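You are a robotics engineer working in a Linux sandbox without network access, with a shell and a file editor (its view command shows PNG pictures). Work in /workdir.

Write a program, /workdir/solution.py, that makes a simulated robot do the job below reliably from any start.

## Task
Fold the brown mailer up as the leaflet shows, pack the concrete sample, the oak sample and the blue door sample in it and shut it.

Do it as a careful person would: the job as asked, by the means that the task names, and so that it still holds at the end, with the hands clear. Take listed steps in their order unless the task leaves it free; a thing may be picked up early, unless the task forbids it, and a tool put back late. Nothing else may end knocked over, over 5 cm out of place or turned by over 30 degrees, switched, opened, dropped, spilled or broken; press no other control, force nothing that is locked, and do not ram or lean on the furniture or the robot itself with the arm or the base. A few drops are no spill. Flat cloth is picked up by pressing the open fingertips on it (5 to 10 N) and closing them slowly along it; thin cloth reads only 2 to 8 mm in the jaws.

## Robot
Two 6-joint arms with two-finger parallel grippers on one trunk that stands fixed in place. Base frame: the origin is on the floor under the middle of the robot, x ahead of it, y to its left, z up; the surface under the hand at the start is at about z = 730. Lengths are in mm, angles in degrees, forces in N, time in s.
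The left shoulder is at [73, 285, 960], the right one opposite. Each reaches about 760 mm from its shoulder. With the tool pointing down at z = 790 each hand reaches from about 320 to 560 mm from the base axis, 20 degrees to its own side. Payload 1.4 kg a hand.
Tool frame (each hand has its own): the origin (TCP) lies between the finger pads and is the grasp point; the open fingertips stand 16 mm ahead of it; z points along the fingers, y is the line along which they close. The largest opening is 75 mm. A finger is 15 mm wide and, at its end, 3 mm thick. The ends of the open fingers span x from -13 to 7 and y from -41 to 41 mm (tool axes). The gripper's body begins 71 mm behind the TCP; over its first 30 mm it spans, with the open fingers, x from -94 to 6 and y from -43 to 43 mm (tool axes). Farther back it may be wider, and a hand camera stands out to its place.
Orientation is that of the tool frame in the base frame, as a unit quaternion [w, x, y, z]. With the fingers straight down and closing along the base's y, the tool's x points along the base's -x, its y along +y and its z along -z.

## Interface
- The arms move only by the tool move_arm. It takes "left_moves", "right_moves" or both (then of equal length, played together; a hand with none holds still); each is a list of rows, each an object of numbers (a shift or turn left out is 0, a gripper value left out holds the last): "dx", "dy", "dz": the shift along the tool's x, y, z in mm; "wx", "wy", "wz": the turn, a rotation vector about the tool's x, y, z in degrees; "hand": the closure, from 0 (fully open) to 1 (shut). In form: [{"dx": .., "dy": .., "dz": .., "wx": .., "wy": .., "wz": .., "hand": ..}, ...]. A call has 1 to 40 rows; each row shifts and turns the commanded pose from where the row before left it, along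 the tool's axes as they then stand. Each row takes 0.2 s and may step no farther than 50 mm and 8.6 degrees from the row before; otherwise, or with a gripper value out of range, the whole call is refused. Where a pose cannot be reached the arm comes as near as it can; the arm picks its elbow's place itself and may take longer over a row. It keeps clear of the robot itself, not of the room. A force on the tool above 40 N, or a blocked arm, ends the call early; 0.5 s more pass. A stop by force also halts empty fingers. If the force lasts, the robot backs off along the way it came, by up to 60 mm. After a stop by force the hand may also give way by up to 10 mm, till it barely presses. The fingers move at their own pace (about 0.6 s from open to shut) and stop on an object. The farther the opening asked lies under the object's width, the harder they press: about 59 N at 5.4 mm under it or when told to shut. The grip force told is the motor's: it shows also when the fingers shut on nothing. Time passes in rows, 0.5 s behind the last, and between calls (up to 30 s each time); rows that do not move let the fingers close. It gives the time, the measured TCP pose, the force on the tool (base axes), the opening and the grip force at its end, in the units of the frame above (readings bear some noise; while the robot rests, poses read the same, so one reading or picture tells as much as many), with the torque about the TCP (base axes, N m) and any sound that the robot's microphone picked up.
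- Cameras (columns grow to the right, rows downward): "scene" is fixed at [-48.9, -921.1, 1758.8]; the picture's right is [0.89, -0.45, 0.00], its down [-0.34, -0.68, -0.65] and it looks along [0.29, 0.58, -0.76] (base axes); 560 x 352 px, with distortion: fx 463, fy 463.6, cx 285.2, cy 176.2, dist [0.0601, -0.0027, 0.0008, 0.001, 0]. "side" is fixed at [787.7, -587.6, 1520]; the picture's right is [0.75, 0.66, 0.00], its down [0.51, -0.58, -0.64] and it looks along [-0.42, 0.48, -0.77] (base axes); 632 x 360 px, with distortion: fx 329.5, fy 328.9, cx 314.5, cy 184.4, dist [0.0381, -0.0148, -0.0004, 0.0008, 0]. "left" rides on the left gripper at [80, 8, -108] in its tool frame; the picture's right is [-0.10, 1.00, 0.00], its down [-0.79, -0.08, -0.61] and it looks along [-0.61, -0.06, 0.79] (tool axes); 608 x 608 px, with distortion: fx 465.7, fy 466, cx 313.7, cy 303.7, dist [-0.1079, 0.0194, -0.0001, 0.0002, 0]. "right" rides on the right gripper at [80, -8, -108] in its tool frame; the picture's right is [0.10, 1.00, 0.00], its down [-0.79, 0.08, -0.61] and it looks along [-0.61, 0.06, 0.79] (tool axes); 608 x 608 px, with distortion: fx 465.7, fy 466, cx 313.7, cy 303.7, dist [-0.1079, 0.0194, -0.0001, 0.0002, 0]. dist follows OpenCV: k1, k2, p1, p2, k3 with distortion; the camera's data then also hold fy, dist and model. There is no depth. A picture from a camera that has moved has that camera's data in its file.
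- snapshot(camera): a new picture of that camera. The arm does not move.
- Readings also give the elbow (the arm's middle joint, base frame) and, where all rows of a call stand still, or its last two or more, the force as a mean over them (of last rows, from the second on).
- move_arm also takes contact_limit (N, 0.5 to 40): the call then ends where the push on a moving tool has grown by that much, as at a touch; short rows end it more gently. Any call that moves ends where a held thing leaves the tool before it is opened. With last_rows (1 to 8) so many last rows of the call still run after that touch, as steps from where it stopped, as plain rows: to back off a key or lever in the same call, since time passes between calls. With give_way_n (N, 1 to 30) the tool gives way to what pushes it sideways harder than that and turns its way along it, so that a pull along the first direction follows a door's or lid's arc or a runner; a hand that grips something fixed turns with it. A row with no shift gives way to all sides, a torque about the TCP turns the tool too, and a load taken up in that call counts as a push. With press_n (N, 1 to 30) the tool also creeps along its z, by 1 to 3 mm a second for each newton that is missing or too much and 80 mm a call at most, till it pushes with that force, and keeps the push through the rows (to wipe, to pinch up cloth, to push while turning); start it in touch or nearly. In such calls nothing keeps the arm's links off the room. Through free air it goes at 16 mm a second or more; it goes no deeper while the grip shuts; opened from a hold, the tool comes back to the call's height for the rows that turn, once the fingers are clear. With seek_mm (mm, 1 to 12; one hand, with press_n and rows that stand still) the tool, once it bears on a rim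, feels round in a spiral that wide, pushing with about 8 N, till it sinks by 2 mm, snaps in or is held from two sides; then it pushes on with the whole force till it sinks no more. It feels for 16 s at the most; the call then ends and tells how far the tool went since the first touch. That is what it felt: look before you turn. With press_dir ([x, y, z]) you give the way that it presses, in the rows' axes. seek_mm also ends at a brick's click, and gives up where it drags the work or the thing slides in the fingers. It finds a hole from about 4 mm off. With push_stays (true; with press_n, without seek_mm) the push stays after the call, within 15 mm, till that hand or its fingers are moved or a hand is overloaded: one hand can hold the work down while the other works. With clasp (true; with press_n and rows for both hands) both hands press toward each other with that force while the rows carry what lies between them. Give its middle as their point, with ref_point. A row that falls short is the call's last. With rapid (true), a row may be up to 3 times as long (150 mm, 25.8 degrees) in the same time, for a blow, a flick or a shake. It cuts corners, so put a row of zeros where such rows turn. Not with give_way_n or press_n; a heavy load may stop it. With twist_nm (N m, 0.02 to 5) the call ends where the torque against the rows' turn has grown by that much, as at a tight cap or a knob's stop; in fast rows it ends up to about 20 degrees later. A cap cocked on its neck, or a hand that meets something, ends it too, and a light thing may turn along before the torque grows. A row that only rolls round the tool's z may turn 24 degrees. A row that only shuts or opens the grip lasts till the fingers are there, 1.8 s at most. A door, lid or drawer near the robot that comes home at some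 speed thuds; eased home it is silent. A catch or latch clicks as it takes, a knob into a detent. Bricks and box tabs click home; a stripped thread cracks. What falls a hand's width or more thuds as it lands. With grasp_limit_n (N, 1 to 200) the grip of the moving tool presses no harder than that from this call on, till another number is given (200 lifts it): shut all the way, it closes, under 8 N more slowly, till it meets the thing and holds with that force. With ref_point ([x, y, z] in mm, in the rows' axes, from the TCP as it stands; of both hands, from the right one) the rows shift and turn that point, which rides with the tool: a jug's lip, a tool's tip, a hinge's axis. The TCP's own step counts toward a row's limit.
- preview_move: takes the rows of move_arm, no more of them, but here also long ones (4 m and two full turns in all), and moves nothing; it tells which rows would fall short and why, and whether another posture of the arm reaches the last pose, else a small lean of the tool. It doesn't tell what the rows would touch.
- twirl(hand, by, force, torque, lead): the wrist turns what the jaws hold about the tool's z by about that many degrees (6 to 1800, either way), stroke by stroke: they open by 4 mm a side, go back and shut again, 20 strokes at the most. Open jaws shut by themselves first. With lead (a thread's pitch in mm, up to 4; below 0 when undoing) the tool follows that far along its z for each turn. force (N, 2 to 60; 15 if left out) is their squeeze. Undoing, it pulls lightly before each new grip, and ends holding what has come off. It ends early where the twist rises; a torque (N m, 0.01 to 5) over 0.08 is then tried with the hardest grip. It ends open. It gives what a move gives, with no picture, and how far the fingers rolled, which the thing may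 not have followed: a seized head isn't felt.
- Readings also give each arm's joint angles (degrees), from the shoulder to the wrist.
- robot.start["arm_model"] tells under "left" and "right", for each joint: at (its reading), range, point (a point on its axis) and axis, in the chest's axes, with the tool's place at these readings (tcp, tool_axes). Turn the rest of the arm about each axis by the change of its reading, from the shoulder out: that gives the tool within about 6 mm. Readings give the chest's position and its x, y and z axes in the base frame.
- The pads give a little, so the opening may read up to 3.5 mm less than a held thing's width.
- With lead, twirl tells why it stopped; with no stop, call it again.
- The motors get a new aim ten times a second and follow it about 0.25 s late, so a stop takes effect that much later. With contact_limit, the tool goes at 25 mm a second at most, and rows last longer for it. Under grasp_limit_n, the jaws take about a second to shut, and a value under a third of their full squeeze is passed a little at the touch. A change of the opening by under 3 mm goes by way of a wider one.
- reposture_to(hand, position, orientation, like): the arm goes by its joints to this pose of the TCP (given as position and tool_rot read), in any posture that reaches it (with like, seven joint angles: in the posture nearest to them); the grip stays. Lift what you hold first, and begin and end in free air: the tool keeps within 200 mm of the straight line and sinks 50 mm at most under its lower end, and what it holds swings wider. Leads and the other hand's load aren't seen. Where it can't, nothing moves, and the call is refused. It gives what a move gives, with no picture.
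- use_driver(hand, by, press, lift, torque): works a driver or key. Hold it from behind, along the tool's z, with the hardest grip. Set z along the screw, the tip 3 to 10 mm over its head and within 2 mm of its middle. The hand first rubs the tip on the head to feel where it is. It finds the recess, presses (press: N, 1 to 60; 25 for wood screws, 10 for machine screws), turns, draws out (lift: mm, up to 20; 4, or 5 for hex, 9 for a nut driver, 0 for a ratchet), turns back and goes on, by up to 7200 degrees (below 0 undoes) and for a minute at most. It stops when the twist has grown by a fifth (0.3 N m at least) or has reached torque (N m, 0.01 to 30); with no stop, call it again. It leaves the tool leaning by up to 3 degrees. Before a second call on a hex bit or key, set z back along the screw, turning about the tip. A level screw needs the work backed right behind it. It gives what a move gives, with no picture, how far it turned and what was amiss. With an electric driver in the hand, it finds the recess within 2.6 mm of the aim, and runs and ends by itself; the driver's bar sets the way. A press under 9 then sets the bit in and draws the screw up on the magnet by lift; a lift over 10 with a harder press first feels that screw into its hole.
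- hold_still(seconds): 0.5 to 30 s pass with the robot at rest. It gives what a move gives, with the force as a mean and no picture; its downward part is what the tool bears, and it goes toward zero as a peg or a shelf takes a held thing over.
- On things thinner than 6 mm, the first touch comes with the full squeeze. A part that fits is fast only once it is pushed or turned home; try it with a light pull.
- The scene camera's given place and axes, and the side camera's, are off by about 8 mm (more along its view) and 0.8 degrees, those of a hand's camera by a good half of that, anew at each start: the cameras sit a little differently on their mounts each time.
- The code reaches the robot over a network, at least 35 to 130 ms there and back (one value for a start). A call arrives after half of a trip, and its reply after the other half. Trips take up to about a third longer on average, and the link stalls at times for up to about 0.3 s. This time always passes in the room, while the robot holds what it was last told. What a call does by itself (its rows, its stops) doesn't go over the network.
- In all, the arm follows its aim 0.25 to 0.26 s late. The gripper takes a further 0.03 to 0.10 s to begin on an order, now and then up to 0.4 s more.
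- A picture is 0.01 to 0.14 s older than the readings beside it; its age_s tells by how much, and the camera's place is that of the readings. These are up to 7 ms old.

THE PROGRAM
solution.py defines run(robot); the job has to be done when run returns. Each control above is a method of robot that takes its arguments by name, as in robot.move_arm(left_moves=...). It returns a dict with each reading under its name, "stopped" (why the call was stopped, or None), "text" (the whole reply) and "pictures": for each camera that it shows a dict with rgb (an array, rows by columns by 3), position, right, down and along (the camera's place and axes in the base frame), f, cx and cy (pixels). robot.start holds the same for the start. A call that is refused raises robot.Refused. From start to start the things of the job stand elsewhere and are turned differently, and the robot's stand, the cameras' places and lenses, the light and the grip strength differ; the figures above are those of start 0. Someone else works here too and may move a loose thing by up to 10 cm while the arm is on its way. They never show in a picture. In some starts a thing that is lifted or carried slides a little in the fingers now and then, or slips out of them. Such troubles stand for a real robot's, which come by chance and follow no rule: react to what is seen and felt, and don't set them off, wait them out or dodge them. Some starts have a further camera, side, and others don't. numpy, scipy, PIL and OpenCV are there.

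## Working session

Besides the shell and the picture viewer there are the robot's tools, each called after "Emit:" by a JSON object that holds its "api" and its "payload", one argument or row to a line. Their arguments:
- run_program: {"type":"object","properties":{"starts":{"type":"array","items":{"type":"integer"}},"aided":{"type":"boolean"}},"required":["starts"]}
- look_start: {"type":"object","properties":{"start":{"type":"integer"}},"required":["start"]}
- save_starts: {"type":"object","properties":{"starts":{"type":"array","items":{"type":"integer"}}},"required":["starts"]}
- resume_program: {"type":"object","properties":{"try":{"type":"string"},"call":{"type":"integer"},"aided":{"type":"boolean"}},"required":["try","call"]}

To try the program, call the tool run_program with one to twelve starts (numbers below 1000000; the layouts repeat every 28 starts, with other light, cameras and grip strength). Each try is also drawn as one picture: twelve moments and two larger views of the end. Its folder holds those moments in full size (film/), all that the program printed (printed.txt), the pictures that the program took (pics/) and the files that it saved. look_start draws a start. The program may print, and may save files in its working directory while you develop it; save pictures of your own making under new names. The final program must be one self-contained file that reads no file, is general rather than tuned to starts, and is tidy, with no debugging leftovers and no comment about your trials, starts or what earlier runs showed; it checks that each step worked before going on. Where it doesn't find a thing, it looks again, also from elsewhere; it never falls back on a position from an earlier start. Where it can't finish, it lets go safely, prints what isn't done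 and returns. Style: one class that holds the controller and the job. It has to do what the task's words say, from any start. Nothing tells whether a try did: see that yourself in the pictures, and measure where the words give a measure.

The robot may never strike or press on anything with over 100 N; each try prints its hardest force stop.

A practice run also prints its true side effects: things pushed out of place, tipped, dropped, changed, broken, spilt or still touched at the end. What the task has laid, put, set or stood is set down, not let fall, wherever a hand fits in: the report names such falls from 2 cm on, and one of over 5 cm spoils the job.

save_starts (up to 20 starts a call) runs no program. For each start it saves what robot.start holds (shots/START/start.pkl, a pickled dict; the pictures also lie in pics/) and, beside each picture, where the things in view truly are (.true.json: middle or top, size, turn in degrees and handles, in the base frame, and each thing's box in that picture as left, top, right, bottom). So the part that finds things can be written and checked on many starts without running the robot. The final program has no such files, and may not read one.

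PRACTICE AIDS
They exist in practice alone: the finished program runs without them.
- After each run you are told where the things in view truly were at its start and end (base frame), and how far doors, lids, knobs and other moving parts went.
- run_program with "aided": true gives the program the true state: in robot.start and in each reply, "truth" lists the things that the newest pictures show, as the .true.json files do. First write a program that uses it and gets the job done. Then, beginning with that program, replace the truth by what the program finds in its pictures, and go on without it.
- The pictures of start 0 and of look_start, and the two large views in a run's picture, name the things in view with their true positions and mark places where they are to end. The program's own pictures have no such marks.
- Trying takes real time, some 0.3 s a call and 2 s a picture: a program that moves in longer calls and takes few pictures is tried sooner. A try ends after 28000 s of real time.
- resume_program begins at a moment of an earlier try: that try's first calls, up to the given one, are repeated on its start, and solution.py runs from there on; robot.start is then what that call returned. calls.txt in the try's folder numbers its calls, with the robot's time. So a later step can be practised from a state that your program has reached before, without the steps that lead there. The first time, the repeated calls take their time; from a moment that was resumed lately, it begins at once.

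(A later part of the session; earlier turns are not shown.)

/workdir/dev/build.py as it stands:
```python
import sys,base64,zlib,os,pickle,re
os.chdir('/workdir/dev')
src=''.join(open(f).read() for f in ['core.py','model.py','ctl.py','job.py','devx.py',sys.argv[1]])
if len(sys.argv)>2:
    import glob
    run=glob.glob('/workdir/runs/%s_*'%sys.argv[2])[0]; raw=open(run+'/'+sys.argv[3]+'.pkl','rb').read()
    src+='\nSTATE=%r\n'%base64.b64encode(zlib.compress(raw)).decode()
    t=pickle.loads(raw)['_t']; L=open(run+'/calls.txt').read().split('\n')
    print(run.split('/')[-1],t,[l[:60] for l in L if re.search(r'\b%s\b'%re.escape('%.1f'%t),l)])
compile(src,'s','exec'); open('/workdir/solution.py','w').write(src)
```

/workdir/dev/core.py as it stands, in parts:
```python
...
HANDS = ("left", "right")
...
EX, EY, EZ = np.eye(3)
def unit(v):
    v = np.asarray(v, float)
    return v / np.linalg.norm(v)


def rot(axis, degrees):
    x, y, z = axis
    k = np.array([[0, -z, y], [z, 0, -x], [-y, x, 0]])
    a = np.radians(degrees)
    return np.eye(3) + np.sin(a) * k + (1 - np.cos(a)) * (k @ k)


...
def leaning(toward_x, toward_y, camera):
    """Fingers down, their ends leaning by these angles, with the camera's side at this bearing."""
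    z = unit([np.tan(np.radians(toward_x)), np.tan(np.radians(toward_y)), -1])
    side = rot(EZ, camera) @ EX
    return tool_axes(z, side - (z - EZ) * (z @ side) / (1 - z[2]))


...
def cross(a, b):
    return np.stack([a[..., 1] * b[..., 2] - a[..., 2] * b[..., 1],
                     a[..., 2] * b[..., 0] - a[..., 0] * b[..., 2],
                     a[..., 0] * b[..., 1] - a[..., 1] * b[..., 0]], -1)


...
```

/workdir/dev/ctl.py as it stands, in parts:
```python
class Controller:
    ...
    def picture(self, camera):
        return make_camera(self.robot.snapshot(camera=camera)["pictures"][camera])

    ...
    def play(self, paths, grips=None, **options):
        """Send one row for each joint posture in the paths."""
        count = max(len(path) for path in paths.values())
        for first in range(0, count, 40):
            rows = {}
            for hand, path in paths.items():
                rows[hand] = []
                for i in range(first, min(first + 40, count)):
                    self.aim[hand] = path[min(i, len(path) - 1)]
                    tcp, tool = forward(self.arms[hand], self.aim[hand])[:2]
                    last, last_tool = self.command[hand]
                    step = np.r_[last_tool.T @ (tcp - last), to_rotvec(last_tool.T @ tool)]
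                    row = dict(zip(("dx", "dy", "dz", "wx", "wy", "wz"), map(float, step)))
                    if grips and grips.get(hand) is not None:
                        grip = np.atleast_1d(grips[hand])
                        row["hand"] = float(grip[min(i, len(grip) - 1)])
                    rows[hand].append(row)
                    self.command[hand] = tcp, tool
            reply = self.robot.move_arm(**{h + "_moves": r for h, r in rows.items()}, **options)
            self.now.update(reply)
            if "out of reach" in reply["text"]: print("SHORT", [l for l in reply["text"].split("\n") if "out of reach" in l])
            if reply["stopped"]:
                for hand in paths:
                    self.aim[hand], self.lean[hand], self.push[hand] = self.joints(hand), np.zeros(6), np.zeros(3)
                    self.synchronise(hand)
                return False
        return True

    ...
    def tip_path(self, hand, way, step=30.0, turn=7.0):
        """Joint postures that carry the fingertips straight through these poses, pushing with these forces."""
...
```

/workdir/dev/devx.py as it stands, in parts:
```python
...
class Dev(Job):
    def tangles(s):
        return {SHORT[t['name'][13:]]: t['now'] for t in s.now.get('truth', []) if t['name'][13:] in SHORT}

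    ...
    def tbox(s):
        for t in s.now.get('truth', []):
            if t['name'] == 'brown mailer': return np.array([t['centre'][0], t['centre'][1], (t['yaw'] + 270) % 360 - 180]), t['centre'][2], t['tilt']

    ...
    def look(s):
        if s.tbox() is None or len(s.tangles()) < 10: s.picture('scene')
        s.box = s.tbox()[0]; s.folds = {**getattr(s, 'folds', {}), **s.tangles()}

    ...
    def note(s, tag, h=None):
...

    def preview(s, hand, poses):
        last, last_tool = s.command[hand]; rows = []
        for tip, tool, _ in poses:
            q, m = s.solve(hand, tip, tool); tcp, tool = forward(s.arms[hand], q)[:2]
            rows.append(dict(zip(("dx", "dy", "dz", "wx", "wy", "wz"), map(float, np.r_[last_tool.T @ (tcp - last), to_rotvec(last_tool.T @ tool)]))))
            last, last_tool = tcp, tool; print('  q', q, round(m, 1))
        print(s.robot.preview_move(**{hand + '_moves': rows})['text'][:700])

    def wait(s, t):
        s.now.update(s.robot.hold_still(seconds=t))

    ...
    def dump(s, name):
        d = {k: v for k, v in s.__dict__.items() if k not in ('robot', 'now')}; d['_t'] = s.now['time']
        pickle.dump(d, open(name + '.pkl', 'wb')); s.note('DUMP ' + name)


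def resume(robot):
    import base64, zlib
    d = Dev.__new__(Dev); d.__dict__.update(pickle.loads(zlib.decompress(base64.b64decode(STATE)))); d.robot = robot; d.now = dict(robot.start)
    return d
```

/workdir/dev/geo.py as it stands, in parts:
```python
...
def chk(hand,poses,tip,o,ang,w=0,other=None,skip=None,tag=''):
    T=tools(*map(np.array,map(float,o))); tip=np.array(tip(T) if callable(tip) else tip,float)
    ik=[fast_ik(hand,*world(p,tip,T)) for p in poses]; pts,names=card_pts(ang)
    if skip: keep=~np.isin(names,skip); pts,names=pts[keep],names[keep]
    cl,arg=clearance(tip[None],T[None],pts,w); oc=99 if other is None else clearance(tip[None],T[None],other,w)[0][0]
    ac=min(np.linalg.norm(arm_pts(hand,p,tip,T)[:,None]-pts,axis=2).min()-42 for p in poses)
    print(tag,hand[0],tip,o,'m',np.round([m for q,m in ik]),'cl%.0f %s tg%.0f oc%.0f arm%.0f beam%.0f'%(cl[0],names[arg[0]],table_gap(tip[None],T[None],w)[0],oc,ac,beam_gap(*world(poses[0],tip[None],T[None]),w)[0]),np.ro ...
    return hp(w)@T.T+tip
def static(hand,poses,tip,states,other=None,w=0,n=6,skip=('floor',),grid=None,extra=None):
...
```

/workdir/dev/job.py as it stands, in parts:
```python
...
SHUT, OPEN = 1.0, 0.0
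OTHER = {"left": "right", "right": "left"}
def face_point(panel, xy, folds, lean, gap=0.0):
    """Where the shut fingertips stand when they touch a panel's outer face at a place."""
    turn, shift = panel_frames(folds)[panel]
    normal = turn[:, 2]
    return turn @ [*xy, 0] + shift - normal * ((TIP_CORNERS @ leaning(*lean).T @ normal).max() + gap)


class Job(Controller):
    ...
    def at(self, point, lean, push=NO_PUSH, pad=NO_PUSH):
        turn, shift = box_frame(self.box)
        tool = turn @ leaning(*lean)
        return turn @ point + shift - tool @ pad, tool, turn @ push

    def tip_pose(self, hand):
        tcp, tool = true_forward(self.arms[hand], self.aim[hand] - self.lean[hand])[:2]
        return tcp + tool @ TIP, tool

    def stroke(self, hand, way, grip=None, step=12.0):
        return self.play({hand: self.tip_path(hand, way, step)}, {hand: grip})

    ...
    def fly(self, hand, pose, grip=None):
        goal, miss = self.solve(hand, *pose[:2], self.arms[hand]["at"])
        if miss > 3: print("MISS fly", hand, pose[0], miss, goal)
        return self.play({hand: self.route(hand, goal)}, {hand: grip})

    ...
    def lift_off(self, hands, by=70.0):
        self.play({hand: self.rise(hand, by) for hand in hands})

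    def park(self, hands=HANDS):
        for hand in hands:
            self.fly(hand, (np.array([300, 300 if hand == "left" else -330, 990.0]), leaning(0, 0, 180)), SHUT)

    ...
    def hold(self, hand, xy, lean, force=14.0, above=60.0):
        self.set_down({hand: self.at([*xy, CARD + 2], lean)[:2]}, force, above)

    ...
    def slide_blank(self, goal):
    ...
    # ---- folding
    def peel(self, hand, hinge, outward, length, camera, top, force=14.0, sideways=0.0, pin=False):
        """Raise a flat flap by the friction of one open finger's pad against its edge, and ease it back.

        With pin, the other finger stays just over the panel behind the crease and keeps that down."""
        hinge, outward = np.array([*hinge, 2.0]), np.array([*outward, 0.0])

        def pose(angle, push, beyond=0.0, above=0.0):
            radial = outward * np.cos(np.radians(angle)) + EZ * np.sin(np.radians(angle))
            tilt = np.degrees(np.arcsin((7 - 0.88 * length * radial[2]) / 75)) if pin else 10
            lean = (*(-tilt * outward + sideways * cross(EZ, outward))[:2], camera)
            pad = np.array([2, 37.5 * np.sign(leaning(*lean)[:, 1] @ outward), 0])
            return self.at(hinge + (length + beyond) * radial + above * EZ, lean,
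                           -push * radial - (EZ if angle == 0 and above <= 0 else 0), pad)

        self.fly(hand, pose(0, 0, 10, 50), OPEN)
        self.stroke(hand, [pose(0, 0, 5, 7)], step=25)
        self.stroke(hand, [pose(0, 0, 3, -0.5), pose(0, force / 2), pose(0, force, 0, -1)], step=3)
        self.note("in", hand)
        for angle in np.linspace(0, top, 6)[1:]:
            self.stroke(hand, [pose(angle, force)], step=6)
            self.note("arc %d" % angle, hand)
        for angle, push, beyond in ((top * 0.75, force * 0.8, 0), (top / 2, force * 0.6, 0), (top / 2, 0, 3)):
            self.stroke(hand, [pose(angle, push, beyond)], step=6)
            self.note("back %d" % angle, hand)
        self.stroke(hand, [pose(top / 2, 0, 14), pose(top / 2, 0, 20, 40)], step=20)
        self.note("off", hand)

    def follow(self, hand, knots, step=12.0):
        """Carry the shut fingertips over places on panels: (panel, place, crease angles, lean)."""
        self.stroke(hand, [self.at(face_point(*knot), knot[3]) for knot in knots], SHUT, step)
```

Emit:
{"api": "resume_program", "payload": {
  "try": "018_start17",
  "call": 108,
  "aided": true
}}

```text
start 17: the program ran to its end; ended at 233 s after 35 calls; force stops 1, the hardest at 40 N; side effects: sample mailer right side is still touched; picture: runs/022_start17/film.png
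truly, at the start (base frame, mm): brown mailer middle [497.0, -192.0, 731.0], turned 170.0 degrees; concrete sample middle [383.0, 34.0, 738.0], turned -111.0 degrees; brown mailer inside top [496.0, -196.0, 733.0], turned 170.0 degrees; oak sample middle [540.0, 173.0, 738.0], turned -31.0 degrees; blue door sample middle [514.0, 70.0, 738.0], turned 167.0 degrees; soap pump middle [390.0, 425.0, 778.0], turned -90.0 degrees; swivel spout middle [509.0, 387.0, 842.0], turned 50.0 degrees; soap pump flange middle [320.0, 425.0, 760.0], turned -90.0 degrees; spout bush middle [300.0, 325.0, 747.0], turned -90.0 degrees; spout trim ring middle [370.0, 325.0, 736.0], turned -90.0 degrees; soap nozzle middle [461.0, 311.0, 742.0], turned 80.0 degrees; brown mailer right inner wall middle [281.0, -154.0, 731.0], turned to 0.0 degrees (shut 90.0, open 0.0); brown mailer right wall top middle [320.0, -161.0, 731.0], turned to 0.0 degrees (shut 90.0, open 0.0); brown mailer right outer wall middle [359.0, -168.0, 731.0], turned to 0.0 degrees (shut 90.0, open 0.0); brown mailer right front ear middle [388.0, -75.0, 731.0], turned to -0.0 degrees (shut 90.0, open 0.0); brown mailer right back ear middle [355.0, -265.0, 731.0], turned to 0.0 degrees (shut 90.0, open 0.0)
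truly, at the end (base frame, mm): brown mailer middle [425.0, -128.0, 732.0], turned 179.0 degrees; concrete sample middle [371.0, 193.0, 738.0], turned -98.0 degrees; brown mailer inside top [425.0, -132.0, 733.0], turned 179.0 degrees; oak sample middle [554.0, 219.0, 738.0], turned -45.0 degrees; blue door sample middle [476.0, 188.0, 738.0], turned 168.0 degrees; brown mailer right wall top middle [246.0, -124.0, 732.0], turned to 0.6 degrees (shut 90.0, open 0.0); brown mailer right outer wall middle [285.0, -125.0, 731.0], turned to -0.0 degrees (shut 90.0, open 0.0); brown mailer right back ear middle [296.0, -193.0, 766.0], turned to -1.3 degrees (shut 90.0, open 0.0); brown mailer right inner wall middle [206.0, -124.0, 732.0], turned to 0.0 degrees (shut 90.0, open 0.0); brown mailer front wall middle [427.0, -30.0, 732.0], turned to 1.0 degrees (shut 90.0, open 0.0); brown mailer left front ear middle [555.0, -34.0, 732.0], turned to 0.1 degrees (shut 90.0, open 0.0); brown mailer right front ear middle [300.0, -29.0, 732.0], turned to 0.3 degrees (shut 90.0, open 0.0); brown mailer right lid wing middle [305.0, -188.0, 863.0], turned to 0.2 degrees (shut 90.0, open 0.0); brown mailer left outer wall middle [565.0, -131.0, 732.0], turned to 0.2 degrees (shut 90.0, open 0.0); brown mailer back wall middle [424.0, -195.0, 768.0], turned to 81.0 degrees (shut 90.0, open 0.0); brown mailer lid middle [424.0, -190.0, 863.0], turned to 19.3 degrees (shut 90.0, open 0.0)
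truly, parts that move: brown mailer right inner wall turns from 90 (shut) to 0 (open) degrees: 0 at the start, 0 to 0 on the way, 0 at the end; brown mailer right wall top turns from 90 (shut) to 0 (open) degrees: 0 at the start, 0 to 0.7 on the way, 0.6 at the end; brown mailer right outer wall turns from 90 (shut) to 0 (open) degrees: 0 at the start, -0.1 to 0 on the way, -0 at the end; brown mailer right front ear turns from 90 (shut) to 0 (open) degrees: -0 at the start, -0 to 0.3 on the way, 0.3 at the end; brown mailer right back ear turns from 90 (shut) to 0 (open) degrees: 0 at the start, -1.4 to 0 on the way, -1.3 at the end; brown mailer tuck flap turns from 90 (shut) to 0 (open) degrees: 17.4 at the start, 17.4 to 17.4 on the way, 17.4 at the end; brown mailer lid turns from 90 (shut) to 0 (open) degrees: 19.4 at the start, 19.3 to 19.4 on the way, 19.3 at the end; brown mailer right lid wing turns from 90 (shut) to 0 (open) degrees: 0.2 at the start, 0.2 to 0.2 on the way, 0.2 at the end
route right 0 0
hold t198 r(26 -158 3) e(1 -3 -2) F(0 -1 18) lid=19 
route left 0 0
SHORT ['left hand out of reach, approached as far as the arm can: row 4 (row 4: the arm would meet the other arm; short by 16.0 mm and 3.0 degrees)']
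in t204 l(-103 -56 8) e(-5 2 0) F(-2 -0 -0)  
SHORT ['left hand out of reach, approached as far as the arm can: row 1 (row 1: the arm would meet the other arm; short by 4.0 mm and 0.0 degrees)']
arc 7 t205 l(-103 -56 8) e(-6 2 -10) F(-2 -1 1)  
SHORT ['left hand out of reach, approached as far as the arm can: row 1 (row 1: the arm would meet the other arm; short by 3.0 mm and 0.0 degrees)']
arc 15 t206 l(-103 -56 8) e(-8 2 -20) F(-1 -1 0)  
arc 22 t207 l(-103 -56 8) e(-11 2 -29) F(-0 -1 1)  
arc 30 t208 l(-103 -56 8) e(-15 2 -38) F(-1 -1 1)  
arc 38 t209 l(-103 -56 8) e(-21 2 -46) F(-1 -0 0)  
back 28 t210 l(-105 -55 7) e(-17 3 -37) F(2 2 9)  
back 19 t211 l(-107 -55 6) e(-14 3 -27) F(3 2 18)  
back 19 t212 l(-112 -56 5) e(-15 2 -28) F(9 -1 14)  
off t214 l(-160 -62 38) e(-48 -4 -41) F(-0 -1 -1)  
DUMP peeled t214 back=81 lid=19 tuck=17 
under t219 l(-208 27 2) e(1 0 1) F(1 2 -1) tuck=0 
30 t221 l(-116 29 26) e(-0 -1 0) F(-1 -1 0)  
50 t222 l(-103 29 42) e(-1 -1 -1) F(0 -1 -1)  
70 t223 l(-85 29 54) e(0 -1 -1) F(-1 -1 -1)  
90 t224 l(-65 30 61) e(0 -0 1) F(-3 -5 1)  
110 t226 l(-44 30 60) e(0 -0 2) F(1 3 -0)  
125 t226 l(-31 30 53) e(-0 0 2) F(-3 -4 0)  
140 t228 l(-18 30 42) e(0 -0 1) F(1 3 -0)  
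148 t228 l(-13 30 36) e(0 -0 1) F(2 3 -1)  
125 t230 l(-32 31 51) e(-2 1 -0) F(3 5 -1)  
105 t231 l(-50 30 58) e(-0 -0 -1) F(1 3 -1)  
85 t232 l(-71 30 59) e(-0 -0 -1) F(1 3 -1)  
65 t233 l(-90 29 52) e(-1 -1 -0) F(1 3 -1)  
DUMP front t233 back=81 lid=19
```

```bash
cd /workdir/dev; cat >> geo.py <<'E'
def peel_cloud(hand,P,hinge,outward,length,camera,ang,top=38,sideways=0,skip=None):
    out=[]; o=np.array([*outward,0.])
    for a in (0,top):
        rad=o*np.cos(np.radians(a))+EZ*np.sin(np.radians(a)); lean=(*(-10*o+sideways*cross(EZ,o))[:2],camera); T=leaning(*lean)
        tip=np.array([*hinge,2.])+length*rad-T@np.array([2,37.5*np.sign(T[:,1]@o),0])
        c=chk(hand,P,tip,tuple(np.round(lean)),ang,w=75,skip=skip); piv=tip-185*T[:,2]
        out+=[c,(c-piv)@rot(unit(cross(T[:,2],-o)),12).T+piv-10*rad]
    return np.vstack(out)
E
cat > c.py <<'E'
from geo import *
P=[(425,-128,-91)]; B=dict(back=81,lid=20,tuck=17)
for Y,hs in ((-40,((10,-40),(20,-70),(25,-95))),(-70,((20,-95),(25,-125))),(30,((10,30),(10,0),(15,-30)))):
    c=peel_cloud('left',P,(-61.5,Y),(-1,0),72.8,270,B,skip=['front','floor'])
    for h in hs: print(Y,h); static('right',P,[*h,3],[B],other=c,n=2,skip=('floor','right outer'))
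E
python c.py
```

```text
 l [-97.4 -38.    8.5] (np.float64(10.0), np.float64(-0.0), np.float64(270.0)) m [44.] cl50 right front ear tg27 oc99 arm110 beam143 [-39.  58.  72.  44.  82. -38.]
 l [-81.9 -38.   53.3] (np.float64(10.0), np.float64(-0.0), np.float64(270.0)) m [35.] cl64 right front ear tg72 oc99 arm92 beam143 [-40.  56.  65.  53.  82. -40.]
-40 (10, -40)
   [ 10. -40.   3.] (10, 30, 60) m12 cl-8 tg3 oc-1 c201.0
   [ 10. -40.   3.] (20, 50, 330) m42 cl-1 tg8 oc-14 c225.7
-40 (20, -70)
   [ 20. -70.   3.] (-10, 40, 345) m24 cl-2 tg18 oc15 c58.5
   [ 20. -70.   3.] (0, 40, 330) m31 cl7 tg18 oc-2 c104.6
-40 (25, -95)
   [ 25. -95.   3.] (0, 40, 330) m26 cl3 tg18 oc19 c20.8
   [ 25. -95.   3.] (10, 40, 315) m33 cl7 tg18 oc12 c35.1
 l [-97.4 -68.    8.5] (np.float64(10.0), np.float64(-0.0), np.float64(270.0)) m [49.] cl22 right front ear tg27 oc99 arm110 beam113 [-41.  53.  82.  39.  82. -40.]
 l [-81.9 -68.   53.3] (np.float64(10.0), np.float64(-0.0), np.float64(270.0)) m [40.] cl45 right front ear tg72 oc99 arm92 beam113 [-42.  50.  76.  48.  83. -42.]
-70 (20, -95)
   [ 20. -95.   3.] (0, 40, 330) m27 cl9 tg18 oc-5 c124.3
   [ 20. -95.   3.] (10, 40, 315) m34 cl12 tg18 oc-10 c157.7
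-70 (25, -125)
   [  25. -125.    3.] (-10, 30, 345) m21 cl-4 tg22 oc19 c66.9
   [  25. -125.    3.] (10, 30, 345) m37 cl27 tg23 oc1 c83.5
 l [-97.4  32.    8.5] (np.float64(10.0), np.float64(-0.0), np.float64(270.0)) m [6.] cl42 left front ear tg27 oc99 arm109 beam213 [-34.  77.  33.  65.  82. -34.]
 l [-81.9  32.   53.3] (np.float64(10.0), np.float64(-0.0), np.float64(270.0)) m [-5.] cl67 left front ear tg72 oc99 arm92 beam213 [-35.  82.  14.  79.  82. -35.]
30 (10, 30)
   [10. 30.  3.] (-10, 50, 15) m38 cl-14 tg-0 oc19 c211.2
   [10. 30.  3.] (30, 50, 180) m4 cl-12 tg9 oc11 c213.8
30 (10, 0)
   [10.  0.  3.] (20, 50, 300) m46 cl4 tg7 oc1 c93.8
   [10.  0.  3.] (30, 50, 330) m38 cl-0 tg4 oc2 c103.1
30 (15, -30)
   [ 15. -30.   3.] (10, 40, 270) m41 cl3 tg18 oc13 c38.1
   [ 15. -30.   3.] (20, 40, 270) m48 cl17 tg17 oc11 c39.6
```

```bash
cd /workdir/dev; python - <<'E'
s=open('ctl.py').read()
s=s.replace('''            if reply["stopped"]:''','''            if reply["stopped"] or "out of reach" in reply["text"]:''')
open('ctl.py','w').write(s)
s=open('job.py').read()
s=s.replace('''        for angle in np.linspace(0, top, 6)[1:]:
            self.stroke(hand, [pose(angle, force)], step=6)
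            self.note("arc %d" % angle, hand)
        for angle, push, beyond in ((top * 0.75, force * 0.8, 0), (top / 2, force * 0.6, 0), (top / 2, 0, 3)):
            self.stroke(hand, [pose(angle, push, beyond)], step=6)
            self.note("back %d" % angle, hand)
        self.stroke(hand, [pose(top / 2, 0, 14), pose(top / 2, 0, 20, 40)], step=20)
''','''        self.stroke(hand, [pose(angle, force) for angle in np.linspace(0, top, 6)[1:]], step=6)
        self.note("arc", hand)
        self.stroke(hand, [pose(top * 0.75, force * 0.8), pose(top / 2, force * 0.6), pose(top / 2, 0, 3)], step=6)
        self.stroke(hand, [pose(top / 2, 0, 14), pose(top / 2, 0, 20, 40)], step=20)
''')
s=s.replace('''    def follow(self, hand, knots, step=12.0):
        """Carry the shut fingertips over places on panels: (panel, place, crease angles, lean)."""
        self.stroke(hand, [self.at(face_point(*knot), knot[3]) for knot in knots], SHUT, step)
''','''    def follow(self, hand, knots, step=12.0):
        """Carry the shut fingertips over places on panels: (panel, place, crease angles, lean)."""
        self.stroke(hand, [self.at(face_point(*knot), knot[3]) for knot in knots], SHUT, step)
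        self.note("follow %s" % list(knots[-1][2].values()), hand)

    def raise_back(self):
        self.look()
        self.hold("left", (-10, 0), (50, 20, 270))
        self.peel("right", (254, 0), (1, 0), 65.7, 270, 46, pin=True)
        self.look()
        low, middle, high = (-45, 25, 255), (-40, 12, 255), (-25, 15, 255)

        def knots(rows):
            return [("tuck", (298, 0), dict(back=back, lid=lid, tuck=tuck), lean) for back, lid, tuck, lean in rows]

        self.fly("right", self.at([340, 0, 60], (-30, 20, 255)), SHUT)
        self.stroke("right", [self.at([330, 0, 8], low), self.at([306, 0, 6], low)])
        self.follow("right", knots([(3, 3, 26, low), (22, 14, 25, low), (40, 16, 24, (-40, 20, 255)),
                                    (60, 17, 24, middle), (78, 17, 24, high), (94, 17, 24, high), (108, 17, 24, high)]), 18)
        self.folds.update(back=114, lid=10, tuck=21)
        self.lift_off(["left"], 90)
        self.park(["left"])
        self.follow("right", knots([(120, 18, 24, high), (135, 18, 24, high), (147, 18, 23, high)]), 18)
        self.follow("right", knots([(135, 12, 18, high), (120, 10, 17, high), (105, 8, 17, high), (95, 6, 17, high),
                                    (80, 3, 17, high), (64, 0, 17, middle)]), 25)

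    def peel_front(self):
        self.look()
        self.hold("right", (40, -30), (-40, 15, 255))
        self.peel("left", (-61.5, -30), (-1, 0), 72.8, 270, 40)
        self.lift_off(["right"])

    def raise_front(self):
        self.look()
        self.hold("right", (25, -155), (8, 25, 338))
        low = (48, 5, 270)

        def knots(rows):
            return [("front", (-120, 30), dict(front=angle), (lean, 5, 270)) for angle, lean in rows]

        self.fly("left", self.at([-175, 30, 50], low), SHUT)
        self.stroke("left", [self.at([-150, 30, 7], low), self.at([-122, 30, 5], low)], step=8)
        self.note("under", "left")
        self.follow("left", knots([(30, 48), (50, 48), (70, 45), (90, 40), (110, 35), (125, 30), (140, 25), (148, 25)]))
        self.follow("left", knots([(125, 30), (105, 35), (85, 40), (60, 40)]))
        self.lift_off(HANDS)
''')
open('job.py','w').write(s)
E
cat > x.py <<'E'


def run(robot):
    d = resume(robot); d.peel_front(); d.note('A'); d.park(['right']); d.raise_back(); d.picture('scene'); d.wait(.5); d.dump('back')
    d.raise_front(); d.park(); d.picture('scene'); d.wait(.5); d.dump('walls')
E
python build.py x.py 012 p1
```

```text
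012_start17 104.5 ['55 104.5 s move_arm']
```

Emit:
{"api": "resume_program", "payload": {
  "try": "012_start17",
  "call": 55,
  "aided": true
}}

```text
start 17: the program ran to its end; ended at 203 s after 40 calls; force stops 0; side effects: none; picture: runs/023_start17/film.png
truly, at the start (base frame, mm): brown mailer middle [497.0, -192.0, 731.0], turned 170.0 degrees; concrete sample middle [383.0, 34.0, 738.0], turned -111.0 degrees; brown mailer inside top [496.0, -196.0, 733.0], turned 170.0 degrees; oak sample middle [540.0, 173.0, 738.0], turned -31.0 degrees; blue door sample middle [514.0, 70.0, 738.0], turned 167.0 degrees; soap pump middle [390.0, 425.0, 778.0], turned -90.0 degrees; swivel spout middle [509.0, 387.0, 842.0], turned 50.0 degrees; soap pump flange middle [320.0, 425.0, 760.0], turned -90.0 degrees; spout bush middle [300.0, 325.0, 747.0], turned -90.0 degrees; spout trim ring middle [370.0, 325.0, 736.0], turned -90.0 degrees; soap nozzle middle [461.0, 311.0, 742.0], turned 80.0 degrees; brown mailer right inner wall middle [281.0, -154.0, 731.0], turned to 0.0 degrees (shut 90.0, open 0.0); brown mailer right wall top middle [320.0, -161.0, 731.0], turned to 0.0 degrees (shut 90.0, open 0.0); brown mailer right outer wall middle [359.0, -168.0, 731.0], turned to 0.0 degrees (shut 90.0, open 0.0); brown mailer right front ear middle [388.0, -75.0, 731.0], turned to -0.0 degrees (shut 90.0, open 0.0); brown mailer right back ear middle [355.0, -265.0, 731.0], turned to 0.0 degrees (shut 90.0, open 0.0)
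truly, at the end (base frame, mm): brown mailer middle [436.0, -167.0, 732.0], turned 179.0 degrees; concrete sample middle [371.0, 193.0, 738.0], turned -98.0 degrees; brown mailer inside top [436.0, -171.0, 733.0], turned 179.0 degrees; oak sample middle [554.0, 219.0, 738.0], turned -45.0 degrees; blue door sample middle [476.0, 188.0, 738.0], turned 168.0 degrees; spout bush middle [300.0, 325.0, 747.0], turned -90.0 degrees; swivel spout middle [509.0, 387.0, 842.0], turned 50.0 degrees; soap pump middle [390.0, 425.0, 778.0], turned -90.0 degrees; soap pump flange middle [320.0, 425.0, 760.0], turned -90.0 degrees; brown mailer right lid wing middle [314.0, -360.0, 732.0], turned to 0.2 degrees (shut 90.0, open 0.0); spout trim ring middle [370.0, 325.0, 736.0], turned -90.0 degrees; brown mailer right back ear middle [307.0, -262.0, 732.0], turned to 0.1 degrees (shut 90.0, open 0.0); soap nozzle middle [461.0, 311.0, 742.0], turned 80.0 degrees; brown mailer lid middle [433.0, -361.0, 732.0], turned to 0.0 degrees (shut 90.0, open 0.0); brown mailer back wall middle [435.0, -265.0, 731.0], turned to -0.0 degrees (shut 90.0, open 0.0); brown mailer right outer wall middle [296.0, -165.0, 731.0], turned to -0.0 degrees (shut 90.0, open 0.0)
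truly, parts that move: brown mailer right inner wall turns from 90 (shut) to 0 (open) degrees: 0 at the start, 0 to 0 on the way, 0 at the end; brown mailer right wall top turns from 90 (shut) to 0 (open) degrees: 0 at the start, 0 to 0.5 on the way, 0.5 at the end; brown mailer right outer wall turns from 90 (shut) to 0 (open) degrees: 0 at the start, -0.1 to 0.6 on the way, -0 at the end; brown mailer right front ear turns from 90 (shut) to 0 (open) degrees: -0 at the start, -0 to 0.3 on the way, 0.3 at the end; brown mailer right back ear turns from 90 (shut) to 0 (open) degrees: 0 at the start, 0 to 0.1 on the way, 0.1 at the end; brown mailer right lid wing turns from 90 (shut) to 0 (open) degrees: 0.2 at the start, 0.2 to 0.2 on the way, 0.2 at the end; brown mailer back wall turns from 90 (shut) to 0 (open) degrees: -0 at the start, -0 to -0 on the way, -0 at the end; brown mailer lid turns from 90 (shut) to 0 (open) degrees: 0 at the start, 0 to 0 on the way, 0 at the end
route left 0 0
in t117 l(-91 -27 10) e(7 1 3) F(-15 -3 -0)  
arc t120 l(-48 -21 54) e(32 7 -2) F(-4 -3 0)  
off t124 l(-113 -27 78) e(-1 1 -3) F(0 -0 -1)  
A t126  
route left 0 0
in t140 r(277 3 5) e(-6 1 0) F(15 1 3)  
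arc t143 r(235 4 15) e(-32 2 -17) F(4 2 7) box(-6 2 0) tilt0  
off t146 r(295 2 66) e(-1 -0 -1) F(-1 -0 -1) box(-6 2 0) tilt0  
follow [108, 17, 24] t158 r(-66 0 195) e(-0 0 1) F(-0 0 0)  
route left 4 1
follow [147, 18, 23] t167 r(-158 -0 71) e(1 -0 1) F(0 -1 1)  
follow [64, 0, 17] t171 r(158 1 218) e(-0 1 1) F(-2 -3 -0)  
DUMP back t172  
route left 0 0
under t187 l(-124 31 6) e(-2 1 1) F(-1 -2 1)  
MISS left [ 466. -149.  771.] 11.7 [41. 75. 32. 49. 74. 43.]
MISS left [ 466. -154.  764.] 14.2 [41. 76. 32. 49. 74. 43.]
follow [148] t191 l(-26 19 32) e(-2 1 -1) F(4 6 -0)  
follow [60] t193 l(-96 31 49) e(-2 1 -1) F(0 4 -1)  
route left 0 0
DUMP walls t203
```

```bash
cd /workdir/dev; python - <<'E'
s=open('job.py').read()
a=s.index("    def peel("); b=s.index("    def follow(")
s=s[:a]+'''    def peel(self, hand, hinge, outward, length, camera, top, force=14.0, sideways=0.0, pin=False, brace=0.6, slow=6.0):
        """Raise a flat flap by the friction of one open finger's pad against its edge, and ease it back.

        The other hand holds the blank and pushes back. With pin, the second finger stays just over the panel
        behind the crease and keeps that down."""
        hinge, outward, holder = np.array([*hinge, 2.0]), np.array([*outward, 0.0]), OTHER[hand]
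        held, weight = self.tip_pose(holder), self.push[holder]

        def pose(angle, push, beyond=0.0, above=0.0):
            radial = outward * np.cos(np.radians(angle)) + EZ * np.sin(np.radians(angle))
            tilt = np.degrees(np.arcsin((7 - 0.88 * length * radial[2]) / 75)) if pin else 10
            lean = (*(-tilt * outward + sideways * cross(EZ, outward))[:2], camera)
            pad = np.array([2, 37.5 * np.sign(leaning(*lean)[:, 1] @ outward), 0])
            return self.at(hinge + (length + beyond) * radial + above * EZ, lean,
                           -push * radial - (EZ if angle == 0 and above <= 0 else 0), pad)

        def braced(way, step):
            paths = {hand: [], holder: []}
            for knot in way:
                path = self.tip_path(hand, [knot], step)
                before, after = self.aim[holder], self.tip_path(holder, [(*held, weight - brace * knot[2] * [1, 1, 0])])[-1]
                paths[hand] += path
                paths[holder] += list(np.linspace(before, after, len(path) + 1)[1:])
                self.aim[hand], self.aim[holder] = path[-1], after
            self.play(paths)

        self.fly(hand, pose(0, 0, 10, 50), OPEN)
        self.stroke(hand, [pose(0, 0, 5, 7)], step=25)
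        braced([pose(0, 0, 3, -0.5), pose(0, force / 2), pose(0, force, 0, -1)], 3)
        self.snote("in", hand)
        for angle in np.linspace(0, top, 6)[1:]:
            braced([pose(angle, force)], slow)
            self.snote("arc %d" % angle, hand)
        braced([pose(top * 0.75, force * 0.8), pose(top / 2, force * 0.6), pose(top / 2, 0, 3)], 6)
        self.stroke(hand, [pose(top / 2, 0, 14), pose(top / 2, 0, 20, 40)], step=20)
        self.snote("off", hand)

'''+s[b:]
open('job.py','w').write(s)
s=open('devx.py').read()
s=s.replace("    def preview(","    def snote(s, tag, h=None):\n        if s.tbox() is None or s.__dict__.get('seeall'): s.picture('scene')\n        s.note(tag, h)\n\n    def preview(")
open('devx.py','w').write(s)
E
cat > x.py <<'E'


def run(robot):
    d = resume(robot); d.look()
    d.hold("right", (40, -30), (-40, 15, 255), 16); d.snote('hold', 'right')
    d.peel("left", (-61.5, -30), (-1, 0), 72.8, 270, 40); d.snote('hold', 'right')
    d.lift_off(["right"]); d.park(['right']); d.look()
    d.hold("left", (-10, 0), (50, 20, 270), 16); d.snote('hold', 'left')
    d.peel("right", (254, 0), (1, 0), 65.7, 270, 46, pin=True); d.snote('hold', 'left')
    d.dump('peeled')
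E
python build.py x.py 012 p1
```

```text
012_start17 104.5 ['55 104.5 s move_arm']
```

Emit:
{"api": "resume_program", "payload": {
  "try": "012_start17",
  "call": 55,
  "aided": true
}}

```text
start 17: the program ran to its end; ended at 152 s after 27 calls; force stops 0; side effects: sample mailer is still touched; picture: runs/024_start17/film.png
truly, at the start (base frame, mm): brown mailer middle [497.0, -192.0, 731.0], turned 170.0 degrees; concrete sample middle [383.0, 34.0, 738.0], turned -111.0 degrees; brown mailer inside top [496.0, -196.0, 733.0], turned 170.0 degrees; oak sample middle [540.0, 173.0, 738.0], turned -31.0 degrees; blue door sample middle [514.0, 70.0, 738.0], turned 167.0 degrees; soap pump middle [390.0, 425.0, 778.0], turned -90.0 degrees; swivel spout middle [509.0, 387.0, 842.0], turned 50.0 degrees; soap pump flange middle [320.0, 425.0, 760.0], turned -90.0 degrees; spout bush middle [300.0, 325.0, 747.0], turned -90.0 degrees; spout trim ring middle [370.0, 325.0, 736.0], turned -90.0 degrees; soap nozzle middle [461.0, 311.0, 742.0], turned 80.0 degrees; brown mailer right inner wall middle [281.0, -154.0, 731.0], turned to 0.0 degrees (shut 90.0, open 0.0); brown mailer right wall top middle [320.0, -161.0, 731.0], turned to 0.0 degrees (shut 90.0, open 0.0); brown mailer right outer wall middle [359.0, -168.0, 731.0], turned to 0.0 degrees (shut 90.0, open 0.0); brown mailer right front ear middle [388.0, -75.0, 731.0], turned to -0.0 degrees (shut 90.0, open 0.0); brown mailer right back ear middle [355.0, -265.0, 731.0], turned to 0.0 degrees (shut 90.0, open 0.0)
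truly, at the end (base frame, mm): brown mailer middle [435.0, -156.0, 731.0], turned 179.0 degrees; concrete sample middle [371.0, 193.0, 738.0], turned -98.0 degrees; brown mailer inside top [434.0, -160.0, 733.0], turned 179.0 degrees; oak sample middle [554.0, 219.0, 738.0], turned -45.0 degrees; blue door sample middle [476.0, 188.0, 738.0], turned 168.0 degrees; brown mailer tuck flap middle [430.0, -443.0, 734.0], turned to 4.6 degrees (shut 90.0, open 0.0); brown mailer front wall middle [436.0, -59.0, 732.0], turned to 0.9 degrees (shut 90.0, open 0.0); brown mailer back wall middle [433.0, -255.0, 731.0], turned to 0.0 degrees (shut 90.0, open 0.0); brown mailer lid middle [432.0, -351.0, 731.0], turned to -0.0 degrees (shut 90.0, open 0.0); brown mailer right outer wall middle [295.0, -154.0, 732.0], turned to 0.6 degrees (shut 90.0, open 0.0); brown mailer left outer wall middle [575.0, -159.0, 732.0], turned to 0.2 degrees (shut 90.0, open 0.0); brown mailer right front ear middle [308.0, -58.0, 732.0], turned to 0.3 degrees (shut 90.0, open 0.0); brown mailer left front ear middle [564.0, -62.0, 732.0], turned to 0.1 degrees (shut 90.0, open 0.0); brown mailer right back ear middle [305.0, -251.0, 732.0], turned to 0.1 degrees (shut 90.0, open 0.0); brown mailer left back ear middle [561.0, -255.0, 732.0], turned to 0.2 degrees (shut 90.0, open 0.0); brown mailer right wall top middle [255.0, -154.0, 732.0], turned to 0.0 degrees (shut 90.0, open 0.0)
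truly, parts that move: brown mailer right inner wall turns from 90 (shut) to 0 (open) degrees: 0 at the start, 0 to 0 on the way, 0 at the end; brown mailer right wall top turns from 90 (shut) to 0 (open) degrees: 0 at the start, 0 to 0 on the way, 0 at the end; brown mailer right outer wall turns from 90 (shut) to 0 (open) degrees: 0 at the start, 0 to 0.7 on the way, 0.6 at the end; brown mailer right front ear turns from 90 (shut) to 0 (open) degrees: -0 at the start, -0 to 0.3 on the way, 0.3 at the end; brown mailer right back ear turns from 90 (shut) to 0 (open) degrees: 0 at the start, 0 to 0.1 on the way, 0.1 at the end; brown mailer right lid wing turns from 90 (shut) to 0 (open) degrees: 0.2 at the start, 0.2 to 0.2 on the way, 0.2 at the end; brown mailer back wall turns from 90 (shut) to 0 (open) degrees: -0 at the start, -0 to 0.4 on the way, 0 at the end; brown mailer lid turns from 90 (shut) to 0 (open) degrees: 0 at the start, 0 to 1.5 on the way, -0 at the end
hold t110 r(43 -32 2) e(3 -2 -3) F(3 1 20)  
route left 0 0
in t117 l(-92 -27 10) e(6 1 3) F(-7 8 -1)  
arc 8 t118 l(-53 -24 30) e(44 4 11) F(-0 1 -1) box(-2 -0 0) tilt0  
arc 16 t119 l(-47 -23 41) e(48 5 12) F(-4 -5 0) box(-2 -0 0) tilt0  
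arc 24 t120 l(-48 -23 44) e(43 5 6) F(-1 -1 -0) box(-3 -0 0) tilt0  
arc 32 t121 l(-49 -22 51) e(38 6 4) F(-4 -5 1) box(-3 -0 0) tilt0  
arc 40 t122 l(-48 -22 55) e(32 6 -1) F(-5 -5 1) box(-3 -0 0) tilt0  
off t126 l(-113 -26 78) e(-2 2 -2) F(-1 -1 -0) box(-3 -0 0) tilt0  
hold t126 r(41 -32 2) e(1 -2 -3) F(1 0 18) box(-3 -0 0) tilt0  
route left 0 0
hold t138 l(-15 -0 -2) e(-5 -0 -7) F(-3 -1 19)  
in t143 r(271 4 5) e(-12 2 1) F(11 0 4) box(-7 -0 0) tilt0  
arc 9 t144 r(266 5 7) e(-15 3 -4) F(11 3 -1) box(-12 -0 0) tilt0  
arc 18 t145 r(264 5 9) e(-16 3 -8) F(11 2 -0) box(-13 1 0) tilt0 tuck=7 
arc 27 t146 r(262 5 14) e(-14 3 -9) F(12 1 2) box(-13 1 0) tilt0 tuck=14 
arc 36 t147 r(258 5 15) e(-14 3 -12) F(1 -1 3) box(-14 1 0) tilt0 tuck=9 
arc 46 t148 r(238 4 16) e(-29 2 -16) F(4 -2 6) box(-14 1 0) tilt0 tuck=5 
off t152 r(296 2 66) e(-0 -0 -2) F(-1 -1 0) box(-14 1 0) tilt0  
hold t152 l(-11 -0 -2) e(-1 -0 -7) F(-0 -0 17) box(-14 1 0) tilt0  
DUMP peeled t152 box(-14 1 0) tilt0 tuck=5
```

```bash
cd /workdir/dev; python - <<'E'
s=open('job.py').read()
s=s.replace("force=14.0, sideways=0.0, pin=False, brace=0.6, slow=6.0","force=10.0, sideways=0.0, pin=False, brace=0.4, slow=6.0, lift=2.0")
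s=s.replace("def pose(angle, push, beyond=0.0, above=0.0):","def pose(angle, push, beyond=0.0, above=0.0, up=0.0):")
s=s.replace("-push * radial - (EZ if angle == 0 and above <= 0 else 0), pad)","up * EZ - push * radial, pad)")
s=s.replace("braced([pose(0, 0, 3, -0.5), pose(0, force / 2), pose(0, force, 0, -1)], 3)","braced([pose(0, 0, 4, -1), pose(0, 0, 4, -1.5, -4), pose(0, force / 2, 0, -1.5, -4), pose(0, force, 0, -1.5, -3)], 3)")
s=s.replace("braced([pose(angle, force)], slow)","braced([pose(angle, force, up=lift)], slow)")
open('job.py','w').write(s)
E
cat > x.py <<'E'


def run(robot):
    d = resume(robot); d.look(); d.table_edge = 220
    d.slide_blank(np.array([425, -118, -91.])); d.park(); d.wait(.5); d.dump('p1'); d.look(); print(d.box)
    d.hold("right", (40, -30), (-40, 15, 255), 22); d.snote('hold', 'right')
    d.peel("left", (-61.5, -30), (-1, 0), 72.8, 270, 35); d.snote('hold', 'right')
    d.lift_off(["right"]); d.park(['right']); d.look()
    d.hold("left", (-10, 0), (50, 20, 270), 22); d.snote('hold', 'left')
    d.peel("right", (254, 0), (1, 0), 65.7, 270, 38, pin=True); d.snote('hold', 'left')
    d.dump('peeled')
E
python build.py x.py 012 p1
```

```text
012_start17 104.5 ['55 104.5 s move_arm']
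```

Emit:
{"api": "resume_program", "payload": {
  "try": "012_start17",
  "call": 55,
  "aided": true
}}

```text
start 17: the program ran to its end; ended at 181 s after 42 calls; force stops 0; side effects: sample mailer is still touched; picture: runs/025_start17/film.png
truly, at the start (base frame, mm): brown mailer middle [497.0, -192.0, 731.0], turned 170.0 degrees; concrete sample middle [383.0, 34.0, 738.0], turned -111.0 degrees; brown mailer inside top [496.0, -196.0, 733.0], turned 170.0 degrees; oak sample middle [540.0, 173.0, 738.0], turned -31.0 degrees; blue door sample middle [514.0, 70.0, 738.0], turned 167.0 degrees; soap pump middle [390.0, 425.0, 778.0], turned -90.0 degrees; swivel spout middle [509.0, 387.0, 842.0], turned 50.0 degrees; soap pump flange middle [320.0, 425.0, 760.0], turned -90.0 degrees; spout bush middle [300.0, 325.0, 747.0], turned -90.0 degrees; spout trim ring middle [370.0, 325.0, 736.0], turned -90.0 degrees; soap nozzle middle [461.0, 311.0, 742.0], turned 80.0 degrees; brown mailer right inner wall middle [281.0, -154.0, 731.0], turned to 0.0 degrees (shut 90.0, open 0.0); brown mailer right wall top middle [320.0, -161.0, 731.0], turned to 0.0 degrees (shut 90.0, open 0.0); brown mailer right outer wall middle [359.0, -168.0, 731.0], turned to 0.0 degrees (shut 90.0, open 0.0); brown mailer right front ear middle [388.0, -75.0, 731.0], turned to -0.0 degrees (shut 90.0, open 0.0); brown mailer right back ear middle [355.0, -265.0, 731.0], turned to 0.0 degrees (shut 90.0, open 0.0)
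truly, at the end (base frame, mm): brown mailer middle [428.0, -128.0, 731.0], turned 179.0 degrees; concrete sample middle [371.0, 193.0, 738.0], turned -98.0 degrees; brown mailer inside top [428.0, -132.0, 733.0], turned 179.0 degrees; oak sample middle [554.0, 219.0, 738.0], turned -45.0 degrees; blue door sample middle [476.0, 188.0, 738.0], turned 168.0 degrees; brown mailer tuck flap middle [425.0, -415.0, 736.0], turned to 8.2 degrees (shut 90.0, open 0.0); brown mailer front wall middle [429.0, -30.0, 731.0], turned to 0.0 degrees (shut 90.0, open 0.0); brown mailer back wall middle [427.0, -226.0, 731.0], turned to 0.0 degrees (shut 90.0, open 0.0); brown mailer lid middle [426.0, -323.0, 731.0], turned to -0.0 degrees (shut 90.0, open 0.0); brown mailer left outer wall middle [568.0, -130.0, 731.0], turned to 0.0 degrees (shut 90.0, open 0.0); brown mailer right outer wall middle [288.0, -127.0, 731.0], turned to 0.0 degrees (shut 90.0, open 0.0); brown mailer left front ear middle [556.0, -33.0, 732.0], turned to 0.1 degrees (shut 90.0, open 0.0); brown mailer right front ear middle [301.0, -30.0, 732.0], turned to 0.1 degrees (shut 90.0, open 0.0); brown mailer right lid wing middle [306.0, -322.0, 732.0], turned to 0.2 degrees (shut 90.0, open 0.0); brown mailer left back ear middle [554.0, -226.0, 732.0], turned to 0.1 degrees (shut 90.0, open 0.0); brown mailer left lid wing middle [545.0, -324.0, 732.0], turned to 0.1 degrees (shut 90.0, open 0.0)
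truly, parts that move: brown mailer right inner wall turns from 90 (shut) to 0 (open) degrees: 0 at the start, 0 to 0 on the way, -0 at the end; brown mailer right wall top turns from 90 (shut) to 0 (open) degrees: 0 at the start, 0 to 0 on the way, -0 at the end; brown mailer right outer wall turns from 90 (shut) to 0 (open) degrees: 0 at the start, 0 to 0 on the way, 0 at the end; brown mailer right front ear turns from 90 (shut) to 0 (open) degrees: -0 at the start, -0 to 0.1 on the way, 0.1 at the end; brown mailer right back ear turns from 90 (shut) to 0 (open) degrees: 0 at the start, 0 to 0.1 on the way, 0.1 at the end; brown mailer right lid wing turns from 90 (shut) to 0 (open) degrees: 0.2 at the start, 0.2 to 0.2 on the way, 0.2 at the end; brown mailer back wall turns from 90 (shut) to 0 (open) degrees: -0 at the start, -0 to 0.8 on the way, 0 at the end; brown mailer front wall turns from 90 (shut) to 0 (open) degrees: -0 at the start, -0.3 to 7.6 on the way, 0 at the end
slide [ 434. -173.  -91.] 7 7 [-120.  -60.    5.] [160.  80.   5.] 116.98642322418976
route left 0 0
dragged t116 l(-166 -63 4) e(9 7 -1) F(4 2 4) box(-35 -5 0) tilt0  
dragged t116 r(113 72 4) e(8 2 -1) F(2 -1 6) box(-35 -5 0) tilt0  
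slide [ 429. -137.  -91.] 4 4 [-120.  -40.    5.] [180.  80.   5.] 132.15755037368348
dragged t125 l(-134 -40 3) e(5 4 -2) F(-1 -2 6) box(-8 -1 0) tilt0  
dragged t125 r(168 76 4) e(7 1 -1) F(2 -2 8) box(-8 -1 0) tilt0  
route left 0 0
DUMP p1 t133  
[ 428. -129.  -91.]
hold t140 r(45 -34 -0) e(5 -4 -5) F(3 -1 28)  
route left 0 0
in t147 l(-93 -26 8) e(4 3 1) F(-5 6 2)  
arc 7 t148 l(-92 -25 19) e(5 3 1) F(-9 -1 -3) front=8 
arc 14 t150 l(-64 -23 34) e(31 5 8) F(0 1 -0) front=0 
arc 21 t151 l(-60 -23 42) e(33 5 7) F(0 -1 -1)  
arc 28 t152 l(-59 -23 47) e(30 5 5) F(-3 -4 1)  
arc 35 t153 l(-57 -23 54) e(28 5 3) F(0 2 0)  
off t156 l(-113 -26 73) e(0 2 -3) F(-1 -0 -1)  
hold t156 r(44 -34 1) e(4 -4 -4) F(3 0 26)  
route left 0 0
hold t168 l(-15 -2 -5) e(-5 -2 -10) F(-5 -1 27)  
in t173 r(279 2 4) e(-3 -0 0) F(10 1 4)  
arc 7 t174 r(279 2 10) e(-3 -0 -1) F(10 1 -2) lid=2 
arc 15 t175 r(278 1 14) e(-2 -1 -1) F(11 1 0) tuck=6 
arc 22 t176 r(277 1 18) e(-1 -1 -2) F(9 -1 0) tuck=12 lid=4 
arc 30 t177 r(276 2 22) e(1 0 -2) F(11 0 1) tuck=18 
arc 38 t178 r(273 2 27) e(2 0 -1) F(11 -1 2) tuck=24 lid=5 
off t181 r(299 2 62) e(1 -0 -2) F(-1 0 -1) tuck=8 lid=0 
hold t181 l(-14 -2 -5) e(-4 -2 -10) F(-5 -2 23)  
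DUMP peeled t181 tuck=8
```

```bash
cd /workdir/dev; python - <<'E'
s=open('job.py').read()
s=s.replace("slow=6.0, lift=2.0","slow=6.0, lift=2.0, t0=10, t1=0")
s=s.replace("if pin else 10\n","if pin else t0 + t1 * angle\n")
open('job.py','w').write(s)
E
cat > x.py <<'E'


def run(robot):
    d = resume(robot); d.look()
    d.hold("right", (40, -30), (-40, 15, 255), 22)
    for kw in (dict(force=10, t0=3, t1=-0.7), dict(force=14, t0=3, t1=-0.7), dict(force=14, t0=20, t1=0), dict(force=17, t0=8, t1=-0.5)):
        print(kw); d.look()
        d.peel("left", (-61.5, -30), (-1, 0), 72.8, 270, 35, **kw)
        if d.tangles().get('front', 0) > 3: break
    d.dump('peeled')
E
python build.py x.py 025 p1
```

```text
025_start17 133.3 ['70 133.3 s hold_still']
```

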